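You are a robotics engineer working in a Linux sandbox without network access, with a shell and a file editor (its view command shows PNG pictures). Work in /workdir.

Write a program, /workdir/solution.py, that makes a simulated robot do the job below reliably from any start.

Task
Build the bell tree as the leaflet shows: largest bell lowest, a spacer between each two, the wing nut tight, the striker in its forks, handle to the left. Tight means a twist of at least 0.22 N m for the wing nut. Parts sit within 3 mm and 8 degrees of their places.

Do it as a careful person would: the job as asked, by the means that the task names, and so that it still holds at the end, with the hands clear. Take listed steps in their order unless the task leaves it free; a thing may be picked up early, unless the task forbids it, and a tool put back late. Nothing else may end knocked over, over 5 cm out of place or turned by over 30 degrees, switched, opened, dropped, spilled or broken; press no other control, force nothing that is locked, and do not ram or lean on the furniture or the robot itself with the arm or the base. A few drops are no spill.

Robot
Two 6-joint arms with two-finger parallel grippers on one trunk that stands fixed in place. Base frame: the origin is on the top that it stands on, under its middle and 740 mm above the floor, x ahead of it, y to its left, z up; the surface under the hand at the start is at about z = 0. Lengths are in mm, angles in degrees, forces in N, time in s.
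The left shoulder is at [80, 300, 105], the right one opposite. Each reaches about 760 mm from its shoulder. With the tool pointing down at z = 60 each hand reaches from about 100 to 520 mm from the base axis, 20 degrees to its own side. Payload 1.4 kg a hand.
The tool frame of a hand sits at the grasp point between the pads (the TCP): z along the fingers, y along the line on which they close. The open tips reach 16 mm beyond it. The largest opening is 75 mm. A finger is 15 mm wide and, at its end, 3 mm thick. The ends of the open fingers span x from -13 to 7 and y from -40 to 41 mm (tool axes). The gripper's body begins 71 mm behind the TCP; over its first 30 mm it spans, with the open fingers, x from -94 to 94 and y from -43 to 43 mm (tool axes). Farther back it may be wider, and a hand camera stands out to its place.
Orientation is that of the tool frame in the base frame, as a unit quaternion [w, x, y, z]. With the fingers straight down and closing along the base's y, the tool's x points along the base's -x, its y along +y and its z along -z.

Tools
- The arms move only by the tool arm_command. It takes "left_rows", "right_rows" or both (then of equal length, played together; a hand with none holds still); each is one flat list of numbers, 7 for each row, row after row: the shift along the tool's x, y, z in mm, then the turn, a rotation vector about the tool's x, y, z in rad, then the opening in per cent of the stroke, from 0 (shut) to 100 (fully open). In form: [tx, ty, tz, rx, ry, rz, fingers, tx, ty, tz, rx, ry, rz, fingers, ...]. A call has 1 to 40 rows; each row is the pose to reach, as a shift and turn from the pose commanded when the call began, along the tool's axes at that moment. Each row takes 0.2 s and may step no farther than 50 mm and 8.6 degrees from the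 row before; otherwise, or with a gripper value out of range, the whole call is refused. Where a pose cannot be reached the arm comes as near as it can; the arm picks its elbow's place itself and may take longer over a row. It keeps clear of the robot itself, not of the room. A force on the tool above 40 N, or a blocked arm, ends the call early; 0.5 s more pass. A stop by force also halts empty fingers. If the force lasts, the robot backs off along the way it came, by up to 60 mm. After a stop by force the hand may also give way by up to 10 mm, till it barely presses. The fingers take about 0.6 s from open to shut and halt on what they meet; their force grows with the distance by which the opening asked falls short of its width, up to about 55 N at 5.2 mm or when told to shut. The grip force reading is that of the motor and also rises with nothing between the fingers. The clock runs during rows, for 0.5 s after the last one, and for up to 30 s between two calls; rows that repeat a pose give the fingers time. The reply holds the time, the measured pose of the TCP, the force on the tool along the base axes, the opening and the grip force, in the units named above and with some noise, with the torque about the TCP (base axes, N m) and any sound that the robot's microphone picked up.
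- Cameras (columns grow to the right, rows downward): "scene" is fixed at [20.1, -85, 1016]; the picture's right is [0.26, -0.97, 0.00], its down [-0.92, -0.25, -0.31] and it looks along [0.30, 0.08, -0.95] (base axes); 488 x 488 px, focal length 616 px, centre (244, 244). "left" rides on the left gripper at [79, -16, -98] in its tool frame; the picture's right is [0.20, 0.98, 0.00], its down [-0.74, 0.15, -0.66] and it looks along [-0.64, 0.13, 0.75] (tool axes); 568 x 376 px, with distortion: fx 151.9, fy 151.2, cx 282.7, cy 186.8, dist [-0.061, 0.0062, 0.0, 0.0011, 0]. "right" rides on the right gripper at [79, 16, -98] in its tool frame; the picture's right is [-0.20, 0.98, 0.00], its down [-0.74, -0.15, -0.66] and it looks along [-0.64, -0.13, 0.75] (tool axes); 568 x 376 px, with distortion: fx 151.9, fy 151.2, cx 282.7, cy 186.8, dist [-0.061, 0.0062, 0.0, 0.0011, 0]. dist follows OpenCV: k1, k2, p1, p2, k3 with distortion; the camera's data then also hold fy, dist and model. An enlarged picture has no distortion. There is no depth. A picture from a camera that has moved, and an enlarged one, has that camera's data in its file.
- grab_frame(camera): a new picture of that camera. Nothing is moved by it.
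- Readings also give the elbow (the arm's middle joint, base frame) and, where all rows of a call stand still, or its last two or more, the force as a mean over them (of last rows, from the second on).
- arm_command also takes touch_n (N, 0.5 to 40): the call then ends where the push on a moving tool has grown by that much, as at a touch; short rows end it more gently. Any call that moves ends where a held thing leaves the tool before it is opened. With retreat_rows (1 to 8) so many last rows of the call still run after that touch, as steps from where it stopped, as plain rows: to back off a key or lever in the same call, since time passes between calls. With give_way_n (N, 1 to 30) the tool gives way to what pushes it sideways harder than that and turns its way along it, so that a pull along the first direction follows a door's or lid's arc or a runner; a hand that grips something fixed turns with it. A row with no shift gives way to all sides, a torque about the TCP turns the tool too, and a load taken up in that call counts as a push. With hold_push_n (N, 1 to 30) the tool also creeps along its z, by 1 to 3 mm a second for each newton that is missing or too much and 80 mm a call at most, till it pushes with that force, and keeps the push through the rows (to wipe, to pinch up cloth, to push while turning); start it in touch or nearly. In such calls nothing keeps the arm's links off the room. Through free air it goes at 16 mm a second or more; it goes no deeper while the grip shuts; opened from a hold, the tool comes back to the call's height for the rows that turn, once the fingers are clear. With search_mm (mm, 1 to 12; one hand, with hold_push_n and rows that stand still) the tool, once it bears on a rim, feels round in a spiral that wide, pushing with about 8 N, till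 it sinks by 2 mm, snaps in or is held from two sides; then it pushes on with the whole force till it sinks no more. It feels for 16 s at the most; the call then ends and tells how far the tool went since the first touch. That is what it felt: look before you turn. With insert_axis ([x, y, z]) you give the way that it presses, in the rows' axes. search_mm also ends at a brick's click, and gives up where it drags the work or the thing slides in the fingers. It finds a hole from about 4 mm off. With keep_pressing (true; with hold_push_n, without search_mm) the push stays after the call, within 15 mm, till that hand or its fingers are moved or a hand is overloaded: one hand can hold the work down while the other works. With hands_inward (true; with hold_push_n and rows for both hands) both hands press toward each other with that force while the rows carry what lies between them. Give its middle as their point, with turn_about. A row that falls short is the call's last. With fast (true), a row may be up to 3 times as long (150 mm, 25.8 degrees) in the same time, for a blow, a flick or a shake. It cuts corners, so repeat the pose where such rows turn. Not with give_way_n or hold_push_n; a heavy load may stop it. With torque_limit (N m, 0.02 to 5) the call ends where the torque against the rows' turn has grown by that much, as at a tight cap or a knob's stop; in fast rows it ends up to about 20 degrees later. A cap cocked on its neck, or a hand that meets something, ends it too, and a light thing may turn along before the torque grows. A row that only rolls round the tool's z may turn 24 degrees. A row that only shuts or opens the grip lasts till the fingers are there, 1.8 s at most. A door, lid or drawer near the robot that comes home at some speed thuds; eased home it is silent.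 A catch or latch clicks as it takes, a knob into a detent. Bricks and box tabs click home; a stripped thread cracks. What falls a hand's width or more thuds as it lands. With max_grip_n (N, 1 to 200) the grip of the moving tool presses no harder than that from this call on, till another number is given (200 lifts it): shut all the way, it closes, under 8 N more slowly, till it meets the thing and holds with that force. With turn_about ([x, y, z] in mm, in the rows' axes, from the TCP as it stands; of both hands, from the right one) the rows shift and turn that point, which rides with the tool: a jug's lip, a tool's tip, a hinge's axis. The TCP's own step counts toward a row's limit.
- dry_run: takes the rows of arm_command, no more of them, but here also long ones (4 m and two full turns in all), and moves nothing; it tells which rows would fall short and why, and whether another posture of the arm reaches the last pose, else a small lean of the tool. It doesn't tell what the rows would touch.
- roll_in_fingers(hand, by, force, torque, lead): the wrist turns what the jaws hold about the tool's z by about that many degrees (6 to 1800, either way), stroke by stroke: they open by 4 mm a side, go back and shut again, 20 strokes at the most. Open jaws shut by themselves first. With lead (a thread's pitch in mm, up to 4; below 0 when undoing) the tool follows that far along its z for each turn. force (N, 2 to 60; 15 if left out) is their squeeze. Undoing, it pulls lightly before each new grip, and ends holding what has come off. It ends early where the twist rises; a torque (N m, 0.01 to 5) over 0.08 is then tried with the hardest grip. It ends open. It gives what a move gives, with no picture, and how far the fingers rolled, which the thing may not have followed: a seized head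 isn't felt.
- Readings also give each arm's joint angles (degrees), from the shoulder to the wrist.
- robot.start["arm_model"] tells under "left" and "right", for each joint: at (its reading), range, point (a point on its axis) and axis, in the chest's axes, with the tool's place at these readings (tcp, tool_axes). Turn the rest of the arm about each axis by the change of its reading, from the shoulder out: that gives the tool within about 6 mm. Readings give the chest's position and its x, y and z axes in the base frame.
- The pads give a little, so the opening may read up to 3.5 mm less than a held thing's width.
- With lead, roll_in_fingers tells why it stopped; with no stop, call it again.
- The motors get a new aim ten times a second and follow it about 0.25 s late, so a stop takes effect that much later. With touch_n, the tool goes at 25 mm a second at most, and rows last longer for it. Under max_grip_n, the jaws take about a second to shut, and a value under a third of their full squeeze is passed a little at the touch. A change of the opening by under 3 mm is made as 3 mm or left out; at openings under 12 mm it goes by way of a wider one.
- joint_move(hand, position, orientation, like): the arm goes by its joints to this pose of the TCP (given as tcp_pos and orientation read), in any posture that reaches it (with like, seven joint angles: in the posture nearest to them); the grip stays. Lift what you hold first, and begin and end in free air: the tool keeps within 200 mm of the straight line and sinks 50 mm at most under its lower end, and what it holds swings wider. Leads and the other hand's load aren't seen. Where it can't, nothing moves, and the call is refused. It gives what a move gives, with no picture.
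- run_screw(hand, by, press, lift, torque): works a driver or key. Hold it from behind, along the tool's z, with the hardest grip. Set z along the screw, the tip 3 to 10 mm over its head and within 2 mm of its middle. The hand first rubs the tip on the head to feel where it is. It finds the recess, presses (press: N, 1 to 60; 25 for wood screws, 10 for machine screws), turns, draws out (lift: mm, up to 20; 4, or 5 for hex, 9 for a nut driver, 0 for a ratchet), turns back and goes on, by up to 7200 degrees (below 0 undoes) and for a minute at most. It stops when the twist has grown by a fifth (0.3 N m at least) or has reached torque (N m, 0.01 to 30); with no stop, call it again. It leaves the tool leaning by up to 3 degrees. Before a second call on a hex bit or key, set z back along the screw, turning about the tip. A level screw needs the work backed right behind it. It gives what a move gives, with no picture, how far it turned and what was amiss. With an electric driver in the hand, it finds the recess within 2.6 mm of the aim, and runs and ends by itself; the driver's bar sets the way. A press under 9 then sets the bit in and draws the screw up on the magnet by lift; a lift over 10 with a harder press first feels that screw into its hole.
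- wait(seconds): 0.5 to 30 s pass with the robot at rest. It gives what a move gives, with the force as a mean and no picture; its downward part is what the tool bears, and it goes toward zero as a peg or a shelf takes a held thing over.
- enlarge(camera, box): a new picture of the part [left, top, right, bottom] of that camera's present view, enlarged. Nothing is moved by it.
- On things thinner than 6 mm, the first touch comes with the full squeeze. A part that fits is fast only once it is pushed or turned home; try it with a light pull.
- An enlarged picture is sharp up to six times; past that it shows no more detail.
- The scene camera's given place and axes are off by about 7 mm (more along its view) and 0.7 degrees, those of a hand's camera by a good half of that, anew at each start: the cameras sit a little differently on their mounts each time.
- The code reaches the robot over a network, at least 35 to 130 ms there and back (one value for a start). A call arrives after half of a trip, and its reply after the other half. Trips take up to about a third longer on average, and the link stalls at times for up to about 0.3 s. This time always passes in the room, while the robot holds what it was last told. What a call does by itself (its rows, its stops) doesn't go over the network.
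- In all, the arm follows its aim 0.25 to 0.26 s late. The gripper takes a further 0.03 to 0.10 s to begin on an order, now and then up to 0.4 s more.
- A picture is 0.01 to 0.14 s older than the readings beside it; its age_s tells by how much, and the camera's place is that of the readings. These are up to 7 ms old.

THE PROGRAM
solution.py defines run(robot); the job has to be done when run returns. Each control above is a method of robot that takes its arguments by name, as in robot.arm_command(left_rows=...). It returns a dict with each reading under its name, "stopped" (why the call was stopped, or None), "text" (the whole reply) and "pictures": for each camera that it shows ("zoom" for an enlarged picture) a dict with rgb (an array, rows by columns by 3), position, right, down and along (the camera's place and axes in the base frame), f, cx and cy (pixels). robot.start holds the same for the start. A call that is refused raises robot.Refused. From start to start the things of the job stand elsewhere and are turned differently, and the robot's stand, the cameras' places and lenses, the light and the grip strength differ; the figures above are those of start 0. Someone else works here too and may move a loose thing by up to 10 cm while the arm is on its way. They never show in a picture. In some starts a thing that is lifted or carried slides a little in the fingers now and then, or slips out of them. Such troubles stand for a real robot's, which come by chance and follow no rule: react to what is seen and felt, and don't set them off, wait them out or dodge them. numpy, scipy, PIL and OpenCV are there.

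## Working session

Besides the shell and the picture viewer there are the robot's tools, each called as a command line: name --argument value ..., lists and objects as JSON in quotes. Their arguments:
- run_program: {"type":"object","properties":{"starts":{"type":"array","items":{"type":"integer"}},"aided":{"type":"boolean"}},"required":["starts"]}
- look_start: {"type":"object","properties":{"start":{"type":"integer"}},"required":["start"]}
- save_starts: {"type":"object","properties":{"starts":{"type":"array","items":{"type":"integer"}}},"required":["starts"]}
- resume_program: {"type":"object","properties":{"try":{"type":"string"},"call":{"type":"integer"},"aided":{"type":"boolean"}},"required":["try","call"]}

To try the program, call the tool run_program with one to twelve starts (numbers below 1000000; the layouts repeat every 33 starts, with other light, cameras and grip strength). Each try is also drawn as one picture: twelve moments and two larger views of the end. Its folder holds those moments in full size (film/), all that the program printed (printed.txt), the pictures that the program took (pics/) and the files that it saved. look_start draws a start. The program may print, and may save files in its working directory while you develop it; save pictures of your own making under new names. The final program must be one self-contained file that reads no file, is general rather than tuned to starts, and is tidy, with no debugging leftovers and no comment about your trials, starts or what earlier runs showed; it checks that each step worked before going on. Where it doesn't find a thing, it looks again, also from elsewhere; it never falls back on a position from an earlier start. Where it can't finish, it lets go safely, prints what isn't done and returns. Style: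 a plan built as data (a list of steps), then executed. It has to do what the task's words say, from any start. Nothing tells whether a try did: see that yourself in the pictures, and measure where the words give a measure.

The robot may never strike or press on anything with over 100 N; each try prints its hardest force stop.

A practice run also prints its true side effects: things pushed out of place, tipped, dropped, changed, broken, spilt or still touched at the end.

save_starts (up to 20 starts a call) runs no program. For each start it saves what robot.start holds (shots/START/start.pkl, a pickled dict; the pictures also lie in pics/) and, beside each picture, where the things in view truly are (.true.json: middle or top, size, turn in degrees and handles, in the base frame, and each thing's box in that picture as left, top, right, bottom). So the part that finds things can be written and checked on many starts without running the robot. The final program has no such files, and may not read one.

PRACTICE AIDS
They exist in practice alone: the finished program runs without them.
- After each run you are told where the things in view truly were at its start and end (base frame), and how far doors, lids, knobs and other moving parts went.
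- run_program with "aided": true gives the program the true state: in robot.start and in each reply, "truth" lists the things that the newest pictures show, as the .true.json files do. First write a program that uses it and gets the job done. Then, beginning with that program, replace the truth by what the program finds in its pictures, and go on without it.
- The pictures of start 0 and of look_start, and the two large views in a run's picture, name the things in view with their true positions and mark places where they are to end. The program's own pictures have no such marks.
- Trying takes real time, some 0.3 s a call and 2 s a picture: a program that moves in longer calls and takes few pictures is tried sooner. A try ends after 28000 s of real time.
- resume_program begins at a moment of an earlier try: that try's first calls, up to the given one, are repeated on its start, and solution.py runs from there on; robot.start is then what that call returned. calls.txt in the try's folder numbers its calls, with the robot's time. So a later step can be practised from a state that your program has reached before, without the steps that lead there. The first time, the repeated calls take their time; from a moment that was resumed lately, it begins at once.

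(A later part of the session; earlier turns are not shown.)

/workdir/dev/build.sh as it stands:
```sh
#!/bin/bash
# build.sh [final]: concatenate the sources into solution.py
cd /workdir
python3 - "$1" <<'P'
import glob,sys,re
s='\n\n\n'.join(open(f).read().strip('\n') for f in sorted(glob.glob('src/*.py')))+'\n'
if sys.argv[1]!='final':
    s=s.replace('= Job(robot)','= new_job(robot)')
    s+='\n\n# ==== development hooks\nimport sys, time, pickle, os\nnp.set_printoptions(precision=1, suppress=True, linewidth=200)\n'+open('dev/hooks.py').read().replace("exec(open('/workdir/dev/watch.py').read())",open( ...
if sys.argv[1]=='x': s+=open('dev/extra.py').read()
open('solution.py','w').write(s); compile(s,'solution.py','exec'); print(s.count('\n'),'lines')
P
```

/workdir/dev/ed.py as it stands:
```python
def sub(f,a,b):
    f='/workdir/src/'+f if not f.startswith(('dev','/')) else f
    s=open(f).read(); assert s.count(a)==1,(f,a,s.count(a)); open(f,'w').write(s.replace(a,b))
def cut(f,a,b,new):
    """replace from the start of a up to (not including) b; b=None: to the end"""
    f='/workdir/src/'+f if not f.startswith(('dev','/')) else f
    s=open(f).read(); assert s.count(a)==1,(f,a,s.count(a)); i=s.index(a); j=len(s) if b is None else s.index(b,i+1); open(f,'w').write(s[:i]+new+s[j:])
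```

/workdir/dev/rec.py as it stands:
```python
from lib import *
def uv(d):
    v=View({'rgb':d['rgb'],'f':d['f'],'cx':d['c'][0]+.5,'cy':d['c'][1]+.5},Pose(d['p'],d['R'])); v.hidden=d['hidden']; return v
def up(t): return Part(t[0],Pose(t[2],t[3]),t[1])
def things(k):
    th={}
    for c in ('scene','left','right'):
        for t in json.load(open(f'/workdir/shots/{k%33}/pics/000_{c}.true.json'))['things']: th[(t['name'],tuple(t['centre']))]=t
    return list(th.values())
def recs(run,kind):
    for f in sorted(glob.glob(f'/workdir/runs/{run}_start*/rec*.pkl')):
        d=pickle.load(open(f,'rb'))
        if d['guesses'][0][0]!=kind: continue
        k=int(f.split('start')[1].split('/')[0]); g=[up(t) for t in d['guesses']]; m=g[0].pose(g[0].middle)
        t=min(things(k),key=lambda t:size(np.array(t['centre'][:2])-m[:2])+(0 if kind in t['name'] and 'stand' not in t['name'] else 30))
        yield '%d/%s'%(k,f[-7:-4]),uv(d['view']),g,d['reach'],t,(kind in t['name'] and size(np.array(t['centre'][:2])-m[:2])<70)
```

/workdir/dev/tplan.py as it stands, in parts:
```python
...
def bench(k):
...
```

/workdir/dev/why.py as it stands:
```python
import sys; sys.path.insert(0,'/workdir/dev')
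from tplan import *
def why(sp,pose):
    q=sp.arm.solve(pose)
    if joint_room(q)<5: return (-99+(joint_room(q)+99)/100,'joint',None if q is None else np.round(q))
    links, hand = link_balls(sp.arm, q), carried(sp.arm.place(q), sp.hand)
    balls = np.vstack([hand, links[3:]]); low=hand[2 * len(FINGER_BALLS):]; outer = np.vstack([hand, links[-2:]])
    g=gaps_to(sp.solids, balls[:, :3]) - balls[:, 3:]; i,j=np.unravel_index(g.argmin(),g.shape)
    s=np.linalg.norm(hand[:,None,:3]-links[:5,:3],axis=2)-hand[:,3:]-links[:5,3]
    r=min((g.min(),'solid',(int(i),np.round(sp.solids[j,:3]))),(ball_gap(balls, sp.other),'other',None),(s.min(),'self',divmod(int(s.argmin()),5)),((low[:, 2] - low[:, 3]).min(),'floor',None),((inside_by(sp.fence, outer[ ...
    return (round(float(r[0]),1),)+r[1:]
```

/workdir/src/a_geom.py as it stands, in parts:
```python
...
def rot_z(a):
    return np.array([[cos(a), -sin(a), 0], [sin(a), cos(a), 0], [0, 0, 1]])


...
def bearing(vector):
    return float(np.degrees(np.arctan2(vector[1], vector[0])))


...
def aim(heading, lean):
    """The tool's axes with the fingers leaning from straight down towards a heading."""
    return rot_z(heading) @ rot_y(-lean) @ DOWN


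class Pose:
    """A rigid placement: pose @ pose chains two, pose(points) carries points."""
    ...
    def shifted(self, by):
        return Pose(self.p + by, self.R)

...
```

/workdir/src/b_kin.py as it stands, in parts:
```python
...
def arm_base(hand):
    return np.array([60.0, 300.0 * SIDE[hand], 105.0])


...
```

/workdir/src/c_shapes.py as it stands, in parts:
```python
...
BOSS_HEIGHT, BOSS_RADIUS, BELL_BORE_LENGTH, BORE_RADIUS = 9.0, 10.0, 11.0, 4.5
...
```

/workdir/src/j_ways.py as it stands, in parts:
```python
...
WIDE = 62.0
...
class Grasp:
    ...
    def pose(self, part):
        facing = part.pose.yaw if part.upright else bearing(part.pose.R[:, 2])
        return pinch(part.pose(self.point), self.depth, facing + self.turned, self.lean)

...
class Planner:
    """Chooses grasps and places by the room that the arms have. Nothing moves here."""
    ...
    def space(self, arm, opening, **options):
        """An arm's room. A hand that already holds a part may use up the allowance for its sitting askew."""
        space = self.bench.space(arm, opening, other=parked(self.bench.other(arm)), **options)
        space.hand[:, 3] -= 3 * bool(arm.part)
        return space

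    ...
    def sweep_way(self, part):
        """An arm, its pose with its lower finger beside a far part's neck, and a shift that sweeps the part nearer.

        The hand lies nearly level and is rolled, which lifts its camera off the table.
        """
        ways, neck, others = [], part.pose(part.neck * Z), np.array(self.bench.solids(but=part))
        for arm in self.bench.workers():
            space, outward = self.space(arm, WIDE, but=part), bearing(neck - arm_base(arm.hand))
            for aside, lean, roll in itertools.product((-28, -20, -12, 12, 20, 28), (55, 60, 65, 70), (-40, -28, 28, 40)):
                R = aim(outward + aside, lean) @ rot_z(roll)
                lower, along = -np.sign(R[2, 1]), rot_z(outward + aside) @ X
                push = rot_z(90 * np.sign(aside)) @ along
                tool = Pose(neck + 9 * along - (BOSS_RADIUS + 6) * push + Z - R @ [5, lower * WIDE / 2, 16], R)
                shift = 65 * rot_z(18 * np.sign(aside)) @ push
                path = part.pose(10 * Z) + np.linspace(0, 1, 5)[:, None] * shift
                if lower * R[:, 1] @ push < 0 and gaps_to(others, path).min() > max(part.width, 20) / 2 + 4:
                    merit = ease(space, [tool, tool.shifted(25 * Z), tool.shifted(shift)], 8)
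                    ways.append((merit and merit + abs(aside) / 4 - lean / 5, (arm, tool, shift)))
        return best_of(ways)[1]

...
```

```bash
cd /workdir && cat > /tmp/t2.py <<'P'
import sys; sys.path.insert(0,'/workdir/dev')
from why import *
b=bench(31); pl=Planner(b); part=[p for p in b.parts if p.width==64][0]; b.parts=[p for p in b.parts if p.kind in('nut','striker') or p.width in(56,64)]
arm=b.arms[1]; neck=part.pose(part.neck*Z); space, outward = pl.space(arm, WIDE, but=part), bearing(neck - arm_base(arm.hand))
for aside, lean, roll in itertools.product((-20, -12, 12, 20), (65, 70,75), (-50,-40, -28, 28, 40,50)):
                R = aim(outward + aside, lean) @ rot_z(roll)
                lower, along = -np.sign(R[2, 1]), rot_z(outward + aside) @ X
                push = rot_z(90 * np.sign(aside)) @ along
                tool = Pose(neck + 9 * along - (BOSS_RADIUS + 6) * push + Z - R @ [5, lower * WIDE / 2, 16], R)
                shift = 65 * rot_z(18 * np.sign(aside)) @ push
                if lower * R[:, 1] @ push < 0: print(aside,lean,roll,[why(space,p) for p in [tool, tool.shifted(25 * Z), tool.shifted(shift)]])
P
python3 /tmp/t2.py | cut -c1-220
```

```text
-20 65 -50 [(-99.0, 'joint', None), (-99.0, 'joint', None), (10.6, 'solid', (52, array([ 431., -242.,   89.])))]
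-20 65 -40 [(-99.0, 'joint', None), (-99.0, 'joint', None), (5.5, 'floor', None)]
-20 65 -28 [(-99.0, 'joint', None), (-99.0, 'joint', None), (-4.7, 'floor', None)]
-20 70 -50 [(-98.08055133863519, 'joint', array([  6.,  80.,  21.,  11., 116., -40.])), (-99.0, 'joint', None), (1.8, 'solid', (52, array([ 431., -242.,   89.])))]
-20 70 -40 [(-97.99761187282729, 'joint', array([  5.,  76.,  29.,   7., 115., -30.])), (-98.07257381367675, 'joint', array([  5.,  77.,  22.,  14., 115., -30.])), (-5.2, 'floor', None)]
-20 70 -28 [(-21.6, 'solid', (51, array([ 431., -242.,   89.]))), (-97.97013971368654, 'joint', array([  4.,  72.,  32.,   8., 114., -19.])), (-15.8, 'floor', None)]
-20 75 -50 [(-36.8, 'solid', (51, array([ 431., -242.,   89.]))), (-36.4, 'solid', (51, array([ 431., -242.,   89.]))), (-5.3, 'floor', None)]
-20 75 -40 [(-30.5, 'solid', (51, array([ 431., -242.,   89.]))), (-28.5, 'solid', (51, array([ 431., -242.,   89.]))), (-15.9, 'floor', None)]
-20 75 -28 [(-26.8, 'floor', None), (-18.7, 'solid', (51, array([ 431., -242.,   89.]))), (-26.8, 'floor', None)]
-12 65 -50 [(-99.0, 'joint', None), (-99.0, 'joint', None), (15.5, 'floor', None)]
-12 65 -40 [(-98.09035993209969, 'joint', array([  3.,  79.,  20.,  17., 105., -33.])), (-99.0, 'joint', None), (5.5, 'floor', None)]
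-12 65 -28 [(-98.00914848481811, 'joint', array([  2.,  75.,  28.,  13., 104., -21.])), (-99.0, 'joint', None), (-4.7, 'floor', None)]
-12 70 -50 [(-23.4, 'solid', (51, array([ 431., -242.,   89.]))), (-19.7, 'solid', (51, array([ 431., -242.,   89.]))), (5.1, 'floor', None)]
-12 70 -40 [(-16.7, 'solid', (51, array([ 431., -242.,   89.]))), (-12.2, 'solid', (51, array([ 431., -242.,   89.]))), (-5.2, 'floor', None)]
-12 70 -28 [(-15.8, 'floor', None), (-3.4, 'solid', (51, array([ 431., -242.,   89.]))), (-15.8, 'floor', None)]
-12 75 -50 [(-23.2, 'solid', (51, array([ 431., -242.,   89.]))), (-18.1, 'solid', (51, array([ 431., -242.,   89.]))), (-5.3, 'floor', None)]
-12 75 -40 [(-16.6, 'solid', (51, array([ 431., -242.,   89.]))), (-10.9, 'solid', (51, array([ 431., -242.,   89.]))), (-15.9, 'floor', None)]
-12 75 -28 [(-26.8, 'floor', None), (-2.6, 'solid', (51, array([ 431., -242.,   89.]))), (-26.8, 'floor', None)]
12 65 28 [(-98.00914848481811, 'joint', array([-6., 75., 28., 13., 76., 21.])), (-99.0, 'joint', None), (1.0, 'solid', (1, array([709.,   5.,  28.])))]
12 65 40 [(-98.09035993209969, 'joint', array([-7., 79., 20., 17., 75., 33.])), (-99.0, 'joint', None), (2.6, 'solid', (0, array([709.,   5.,  28.])))]
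12 65 50 [(-99.0, 'joint', None), (-99.0, 'joint', None), (11.8, 'solid', (0, array([709.,   5.,  28.])))]
12 70 28 [(-1.7, 'floor', None), (23.3, 'floor', None), (-1.7, 'floor', None)]
12 70 40 [(14.1, 'floor', None), (39.1, 'floor', None), (5.8, 'solid', (0, array([709.,   5.,  28.])))]
12 70 50 [(28.1, 'floor', None), (53.1, 'floor', None), (13.5, 'solid', (0, array([709.,   5.,  28.])))]
12 75 28 [(-12.3, 'floor', None), (12.7, 'floor', None), (-12.3, 'floor', None)]
12 75 40 [(3.9, 'floor', None), (28.9, 'floor', None), (3.9, 'floor', None)]
12 75 50 [(18.3, 'floor', None), (43.3, 'floor', None), (15.9, 'solid', (0, array([709.,   5.,  28.])))]
20 65 28 [(-99.0, 'joint', None), (-99.0, 'joint', None), (9.0, 'floor', None)]
20 65 40 [(-99.0, 'joint', None), (-99.0, 'joint', None), (13.3, 'solid', (0, array([709.,   5.,  28.])))]
20 65 50 [(-99.0, 'joint', None), (-99.0, 'joint', None), (16.1, 'solid', (0, array([709.,   5.,  28.])))]
20 70 28 [(-1.7, 'floor', None), (-97.97013971368654, 'joint', array([-8., 72., 32.,  8., 66., 19.])), (-1.7, 'floor', None)]
20 70 40 [(-97.99761187282729, 'joint', array([-9., 76., 29.,  7., 65., 30.])), (-98.07257381367677, 'joint', array([-9., 77., 22., 14., 65., 30.])), (14.1, 'floor', None)]
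20 70 50 [(-98.08055133863519, 'joint', array([-10.,  80.,  21.,  11.,  64.,  40.])), (-99.0, 'joint', None), (20.0, 'solid', (0, array([709.,   5.,  28.])))]
20 75 28 [(-12.3, 'floor', None), (12.7, 'floor', None), (-12.3, 'floor', None)]
20 75 40 [(3.9, 'floor', None), (28.9, 'floor', None), (3.9, 'floor', None)]
20 75 50 [(18.3, 'floor', None), (43.3, 'floor', None), (18.3, 'floor', None)]
```

```bash
cd /workdir && python3 - <<'P'
import sys; sys.path.insert(0,'dev')
from ed import *
sub('j_ways.py',"(55, 60, 65, 70), (-40, -28, 28, 40)):","(60, 65, 70, 75), (-50, -35, 35, 50)):")
P
(python3 dev/tplan.py 31 0 & python3 dev/tplan.py 26 5; wait); dev/build.sh
```

```text
26 96[r50>300,-420]:r35d39 spa:r35d26 88:r35d15 spa:r35d6 80[r50>330,-420]:r30d3 spa:r30d3 72:r30d3 spa:r30d3 64[sweep [-40.  51.   0.] [-0.62  0.74 -0.26]]:r55d10 spa:r30d3 56:r50d3 nut:r45a100 turn:r50/120 str:r35x15r30 57s
31 96[r50>270,-480]:r35d39 spa:r35d26 88:r35d15 spa:r35d6 80[r50>480,-420]:r35d3 spa:r30d3 72:r30d3 spa:r30d3 64[sweep [-31.  57.   0.] [-0.62  0.74 -0.26]]:FAIL spa:r30d3 56:r50d3 nut[r-32>329,-120]:r35a80 turn:r50/120 str:r35x0r30 61s
5 96[r50>360,-390]:r35d39 spa:r35d26 88:r35d15 spa:r35d6 80:r35d3 spa:r30d3 72:r30d3 spa:r30d3 64[sweep [-39.  52.   0.] [-0.62  0.74 -0.26]]:r55d10 spa:r30d3 56:r50d3 nut:r45a100 turn:r50/120 str:r35x0r30 70s
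0 96:r35d39 spa:l35d26 88:l35d15 spa:l35d6 80:r35d3 spa:l30d3 72:l35d3 spa:l30d3 64:r35d3 spa:r45d3 56:r35d3 nut[l34>120,90]:r45a100 turn:r50/120 str:r20x-76r-10 71s
2450 lines
```

run_program --starts '[38,46,64,33,34,35,36,39]'

```text
start 38: the program ran to its end; ended at 2738 s after 2009 calls; force stops 0; side effects: none; picture: runs/040_start38/film.png
truly, at the start (base frame, mm): bell tree stand middle [417.0, -190.0, 89.0], turned 38.0 degrees; cup bell middle [659.0, -252.0, 18.0], turned -62.0 degrees; spacer middle [233.0, -187.0, 5.0], turned -125.0 degrees; cup bell middle [210.0, 68.0, 17.0], turned -20.0 degrees; spacer middle [265.0, -124.0, 5.0], turned -41.0 degrees; cup bell middle [627.0, -400.0, 16.0], turned -49.0 degrees; spacer middle [265.0, -218.0, 5.0], turned -135.0 degrees; cup bell middle [336.0, 0.0, 15.0], turned -41.0 degrees; cup bell middle [766.0, -311.0, 14.0], turned -46.0 degrees; spacer middle [65.0, -108.0, 5.0], turned -34.0 degrees; cup bell middle [544.0, -296.0, 13.0], turned -150.0 degrees; striker middle [571.0, -459.0, 7.0], turned -52.0 degrees; wing nut middle [326.0, -106.0, 11.0], turned -37.0 degrees; leaflet middle [674.0, 27.0, 133.0], turned -37.0 degrees
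truly, at the end (base frame, mm): bell tree stand middle [417.0, -190.0, 89.0], turned 38.0 degrees; cup bell middle [409.0, -180.0, 43.0], turned -92.0 degrees; cup bell middle [409.0, -180.0, 65.0], turned -35.0 degrees; cup bell middle [409.0, -180.0, 87.0], turned -56.0 degrees; cup bell middle [409.0, -180.0, 109.0], turned -41.0 degrees; cup bell middle [409.0, -180.0, 131.0], turned -108.0 degrees; cup bell middle [409.0, -180.0, 153.0], turned 155.0 degrees; striker middle [444.0, -236.0, 32.0], turned 38.0 degrees; wing nut middle [409.0, -180.0, 176.0], turned 29.0 degrees
Stopped: the striker is not found. Not done: lay the striker in its forks; take the hands away.

start 46: the program ran to its end; ended at 1933 s after 1380 calls; force stops 0; side effects: none; picture: runs/040_start46/film.png
truly, at the start (base frame, mm): bell tree stand middle [305.0, 23.0, 89.0], turned -11.0 degrees; cup bell middle [436.0, -148.0, 18.0], turned -78.0 degrees; spacer middle [126.0, 117.0, 5.0], turned 78.0 degrees; cup bell middle [334.0, 386.0, 17.0], turned -92.0 degrees; spacer middle [233.0, 180.0, 5.0], turned -93.0 degrees; cup bell middle [306.0, -289.0, 16.0], turned -91.0 degrees; spacer middle [356.0, 273.0, 5.0], turned -113.0 degrees; cup bell middle [316.0, 191.0, 15.0], turned -72.0 degrees; spacer middle [132.0, 277.0, 5.0], turned -114.0 degrees; cup bell middle [415.0, -271.0, 14.0], turned -88.0 degrees; spacer middle [258.0, 311.0, 5.0], turned -71.0 degrees; cup bell middle [301.0, -131.0, 13.0], turned -84.0 degrees; striker middle [205.0, -186.0, 7.0], turned -73.0 degrees; wing nut middle [416.0, 168.0, 11.0], turned -121.0 degrees; leaflet middle [613.0, 109.0, 133.0], turned -88.0 degrees
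truly, at the end (base frame, mm): bell tree stand middle [304.0, 22.0, 89.0], turned -11.0 degrees; cup bell middle [307.0, 36.0, 43.0], turned -36.0 degrees; cup bell middle [308.0, 36.0, 65.0], turned -151.0 degrees; cup bell middle [308.0, 36.0, 87.0], turned -63.0 degrees; spacer middle [307.0, 36.0, 108.0], turned 164.0 degrees; cup bell middle [307.0, 36.0, 109.0], turned -135.0 degrees; cup bell middle [307.0, 36.0, 131.0], turned -66.0 degrees; spacer middle [307.0, 35.0, 129.0], turned -178.0 degrees; cup bell middle [307.0, 35.0, 153.0], turned -66.0 degrees; striker middle [288.0, -28.0, 32.0], turned -11.0 degrees; wing nut middle [307.0, 36.0, 176.0], turned -71.0 degrees; leaflet middle [613.0, 109.0, 133.0], turned -88.0 degrees
The bell tree is built.

start 64: the simulator could not run this start; take another

start 33: the program ran to its end; ended at 1249 s after 1084 calls; force stops 1, the hardest at 40 N; side effects: none; picture: runs/040_start33/film.png
truly, at the start (base frame, mm): bell tree stand middle [368.0, 7.0, 89.0], turned -159.0 degrees; cup bell middle [400.0, -170.0, 18.0], turned -91.0 degrees; spacer middle [152.0, 54.0, 5.0], turned -121.0 degrees; cup bell middle [427.0, 324.0, 17.0], turned -125.0 degrees; spacer middle [251.0, 159.0, 5.0], turned -77.0 degrees; cup bell middle [307.0, -288.0, 16.0], turned -7.0 degrees; spacer middle [323.0, 151.0, 5.0], turned 88.0 degrees; cup bell middle [426.0, 174.0, 15.0], turned 132.0 degrees; spacer middle [288.0, 333.0, 5.0], turned -54.0 degrees; cup bell middle [459.0, -291.0, 14.0], turned -70.0 degrees; spacer middle [110.0, 234.0, 5.0], turned -125.0 degrees; cup bell middle [299.0, -172.0, 13.0], turned -81.0 degrees; striker middle [160.0, -180.0, 7.0], turned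 -106.0 degrees; wing nut middle [186.0, 219.0, 9.0], turned 178.0 degrees; leaflet middle [598.0, 23.0, 133.0], turned -89.0 degrees
truly, at the end (base frame, mm): bell tree stand middle [368.0, 7.0, 89.0], turned -159.0 degrees; cup bell middle [372.0, -6.0, 44.0], turned -47.0 degrees; cup bell middle [373.0, -6.0, 65.0], turned 162.0 degrees; cup bell middle [373.0, -6.0, 87.0], turned 16.0 degrees; spacer middle [373.0, -6.0, 87.0], turned 4.0 degrees; cup bell middle [373.0, -6.0, 109.0], turned 57.0 degrees; spacer middle [373.0, -6.0, 108.0], turned -129.0 degrees; cup bell middle [373.0, -6.0, 131.0], turned -46.0 degrees; cup bell middle [373.0, -5.0, 153.0], turned -57.0 degrees; striker middle [160.0, -180.0, 7.0], turned -106.0 degrees; wing nut middle [175.0, 213.0, 8.0], turned 171.0 degrees
Stopped: no hand can get at the nut. Not done: start the wing nut on the thread; turn the wing nut tight; lay the striker in its forks; take the hands away.

start 34: the program ran to its end; ended at 1265 s after 1021 calls; force stops 0; side effects: none; picture: runs/040_start34/film.png
truly, at the start (base frame, mm): bell tree stand middle [178.0, -12.0, 89.0], turned -123.0 degrees; cup bell middle [382.0, -53.0, 18.0], turned -53.0 degrees; spacer middle [267.0, 147.0, 5.0], turned -158.0 degrees; cup bell middle [332.0, 349.0, 17.0], turned -17.0 degrees; spacer middle [242.0, 195.0, 5.0], turned -85.0 degrees; cup bell middle [314.0, -289.0, 16.0], turned -91.0 degrees; spacer middle [196.0, 176.0, 5.0], turned -93.0 degrees; cup bell middle [350.0, 90.0, 15.0], turned -121.0 degrees; spacer middle [120.0, 172.0, 5.0], turned 67.0 degrees; cup bell middle [523.0, -296.0, 14.0], turned -78.0 degrees; spacer middle [149.0, 355.0, 5.0], turned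 -120.0 degrees; cup bell middle [378.0, -181.0, 13.0], turned -79.0 degrees; striker middle [237.0, -257.0, 7.0], turned -92.0 degrees; wing nut middle [336.0, 203.0, 9.0], turned -35.0 degrees; leaflet middle [623.0, 63.0, 133.0], turned -85.0 degrees
truly, at the end (base frame, mm): bell tree stand middle [178.0, -12.0, 89.0], turned -123.0 degrees; cup bell middle [189.0, -19.0, 44.0], turned -100.0 degrees; cup bell middle [189.0, -20.0, 65.0], turned -119.0 degrees; cup bell middle [189.0, -20.0, 87.0], turned -46.0 degrees; cup bell middle [190.0, -19.0, 109.0], turned 169.0 degrees; cup bell middle [189.0, -19.0, 131.0], turned -34.0 degrees; cup bell middle [190.0, -20.0, 153.0], turned -44.0 degrees; striker middle [237.0, -257.0, 7.0], turned -92.0 degrees; wing nut middle [189.0, -19.0, 182.0], turned -80.0 degrees
Stopped: the nut is not seen on the rod. Not done: turn the wing nut tight; lay the striker in its forks; take the hands away.

start 35: the program ran to its end; ended at 2261 s after 1647 calls; force stops 0; side effects: none; picture: runs/040_start35/film.png
truly, at the start (base frame, mm): bell tree stand middle [307.0, 116.0, 89.0], turned 98.0 degrees; cup bell middle [398.0, -62.0, 18.0], turned -79.0 degrees; spacer middle [241.0, 257.0, 5.0], turned -87.0 degrees; cup bell middle [396.0, 417.0, 17.0], turned -93.0 degrees; spacer middle [160.0, 265.0, 5.0], turned 59.0 degrees; cup bell middle [312.0, -229.0, 16.0], turned -83.0 degrees; spacer middle [327.0, 258.0, 5.0], turned -80.0 degrees; cup bell middle [411.0, 306.0, 15.0], turned -111.0 degrees; spacer middle [268.0, 332.0, 5.0], turned -84.0 degrees; cup bell middle [413.0, -257.0, 14.0], turned -72.0 degrees; spacer middle [317.0, 438.0, 5.0], turned -63.0 degrees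; cup bell middle [294.0, -47.0, 13.0], turned -90.0 degrees; striker middle [194.0, -107.0, 7.0], turned -119.0 degrees; wing nut middle [288.0, 271.0, 11.0], turned -101.0 degrees; leaflet middle [594.0, 47.0, 133.0], turned -96.0 degrees
truly, at the end (base frame, mm): bell tree stand middle [307.0, 116.0, 89.0], turned 98.0 degrees; cup bell middle [293.0, 114.0, 43.0], turned -61.0 degrees; cup bell middle [293.0, 114.0, 65.0], turned -154.0 degrees; cup bell middle [294.0, 114.0, 87.0], turned -87.0 degrees; spacer middle [293.0, 113.0, 108.0], turned -126.0 degrees; cup bell middle [293.0, 114.0, 109.0], turned -168.0 degrees; spacer middle [294.0, 114.0, 87.0], turned 174.0 degrees; cup bell middle [294.0, 114.0, 131.0], turned -20.0 degrees; spacer middle [293.0, 114.0, 66.0], turned -136.0 degrees; cup bell middle [293.0, 114.0, 153.0], turned -144.0 degrees; striker middle [360.0, 116.0, 32.0], turned 97.0 degrees; wing nut middle [293.0, 114.0, 176.0], turned -39.0 degrees; leaflet middle [594.0, 47.0, 133.0], turned -96.0 degrees
The bell tree is built.

start 36: the program ran to its end; ended at 1858 s after 1368 calls; force stops 0; side effects: none; picture: runs/040_start36/film.png
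truly, at the start (base frame, mm): bell tree stand middle [377.0, -280.0, 89.0], turned -5.0 degrees; cup bell middle [621.0, -293.0, 18.0], turned -37.0 degrees; spacer middle [225.0, -332.0, 5.0], turned -72.0 degrees; cup bell middle [164.0, -4.0, 17.0], turned -31.0 degrees; spacer middle [179.0, -195.0, 5.0], turned -69.0 degrees; cup bell middle [552.0, -472.0, 16.0], turned -50.0 degrees; spacer middle [168.0, -124.0, 5.0], turned -9.0 degrees; cup bell middle [256.0, -78.0, 15.0], turned -28.0 degrees; spacer middle [130.0, -147.0, 5.0], turned -79.0 degrees; cup bell middle [698.0, -395.0, 14.0], turned -23.0 degrees; spacer middle [107.0, -193.0, 5.0], turned -42.0 degrees; cup bell middle [498.0, -394.0, 13.0], turned -46.0 degrees; striker middle [351.0, -541.0, 7.0], turned -82.0 degrees; wing nut middle [237.0, -189.0, 11.0], turned -17.0 degrees; leaflet middle [505.0, 30.0, 133.0], turned -54.0 degrees
truly, at the end (base frame, mm): bell tree stand middle [377.0, -280.0, 89.0], turned -5.0 degrees; cup bell middle [378.0, -267.0, 43.0], turned -31.0 degrees; cup bell middle [379.0, -267.0, 65.0], turned -147.0 degrees; cup bell middle [378.0, -267.0, 87.0], turned -54.0 degrees; cup bell middle [378.0, -267.0, 109.0], turned -140.0 degrees; cup bell middle [378.0, -268.0, 131.0], turned -73.0 degrees; cup bell middle [378.0, -266.0, 153.0], turned -84.0 degrees; striker middle [367.0, -332.0, 32.0], turned -5.0 degrees; wing nut middle [378.0, -267.0, 176.0], turned 8.0 degrees; leaflet middle [505.0, 30.0, 133.0], turned -54.0 degrees
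The bell tree is built.

start 39: the program ran to its end; ended at 3301 s after 2128 calls; force stops 0; side effects: none; picture: runs/040_start39/film.png
truly, at the start (base frame, mm): bell tree stand middle [286.0, -2.0, 89.0], turned -17.0 degrees; cup bell middle [442.0, -178.0, 18.0], turned -105.0 degrees; spacer middle [190.0, 137.0, 5.0], turned -89.0 degrees; cup bell middle [485.0, 315.0, 17.0], turned -79.0 degrees; spacer middle [185.0, 199.0, 5.0], turned -88.0 degrees; cup bell middle [322.0, -288.0, 16.0], turned -90.0 degrees; spacer middle [113.0, 193.0, 5.0], turned -78.0 degrees; cup bell middle [406.0, 147.0, 15.0], turned -99.0 degrees; spacer middle [254.0, 157.0, 5.0], turned -90.0 degrees; cup bell middle [450.0, -329.0, 14.0], turned -128.0 degrees; spacer middle [316.0, 237.0, 5.0], turned 20.0 degrees; cup bell middle [317.0, -152.0, 13.0], turned -64.0 degrees; striker middle [133.0, -115.0, 7.0], turned -92.0 degrees; wing nut middle [327.0, 170.0, 11.0], turned -97.0 degrees; leaflet middle [615.0, -48.0, 133.0], turned -91.0 degrees
truly, at the end (base frame, mm): bell tree stand middle [286.0, -2.0, 89.0], turned -17.0 degrees; cup bell middle [290.0, 11.0, 43.0], turned -59.0 degrees; cup bell middle [290.0, 11.0, 65.0], turned -153.0 degrees; cup bell middle [289.0, 11.0, 87.0], turned -43.0 degrees; cup bell middle [289.0, 11.0, 109.0], turned -170.0 degrees; cup bell middle [289.0, 10.0, 131.0], turned -105.0 degrees; spacer middle [290.0, 11.0, 66.0], turned -61.0 degrees; cup bell middle [290.0, 11.0, 153.0], turned -47.0 degrees; striker middle [263.0, -50.0, 32.0], turned -17.0 degrees; wing nut middle [290.0, 11.0, 176.0], turned -37.0 degrees
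The bell tree is built.
```

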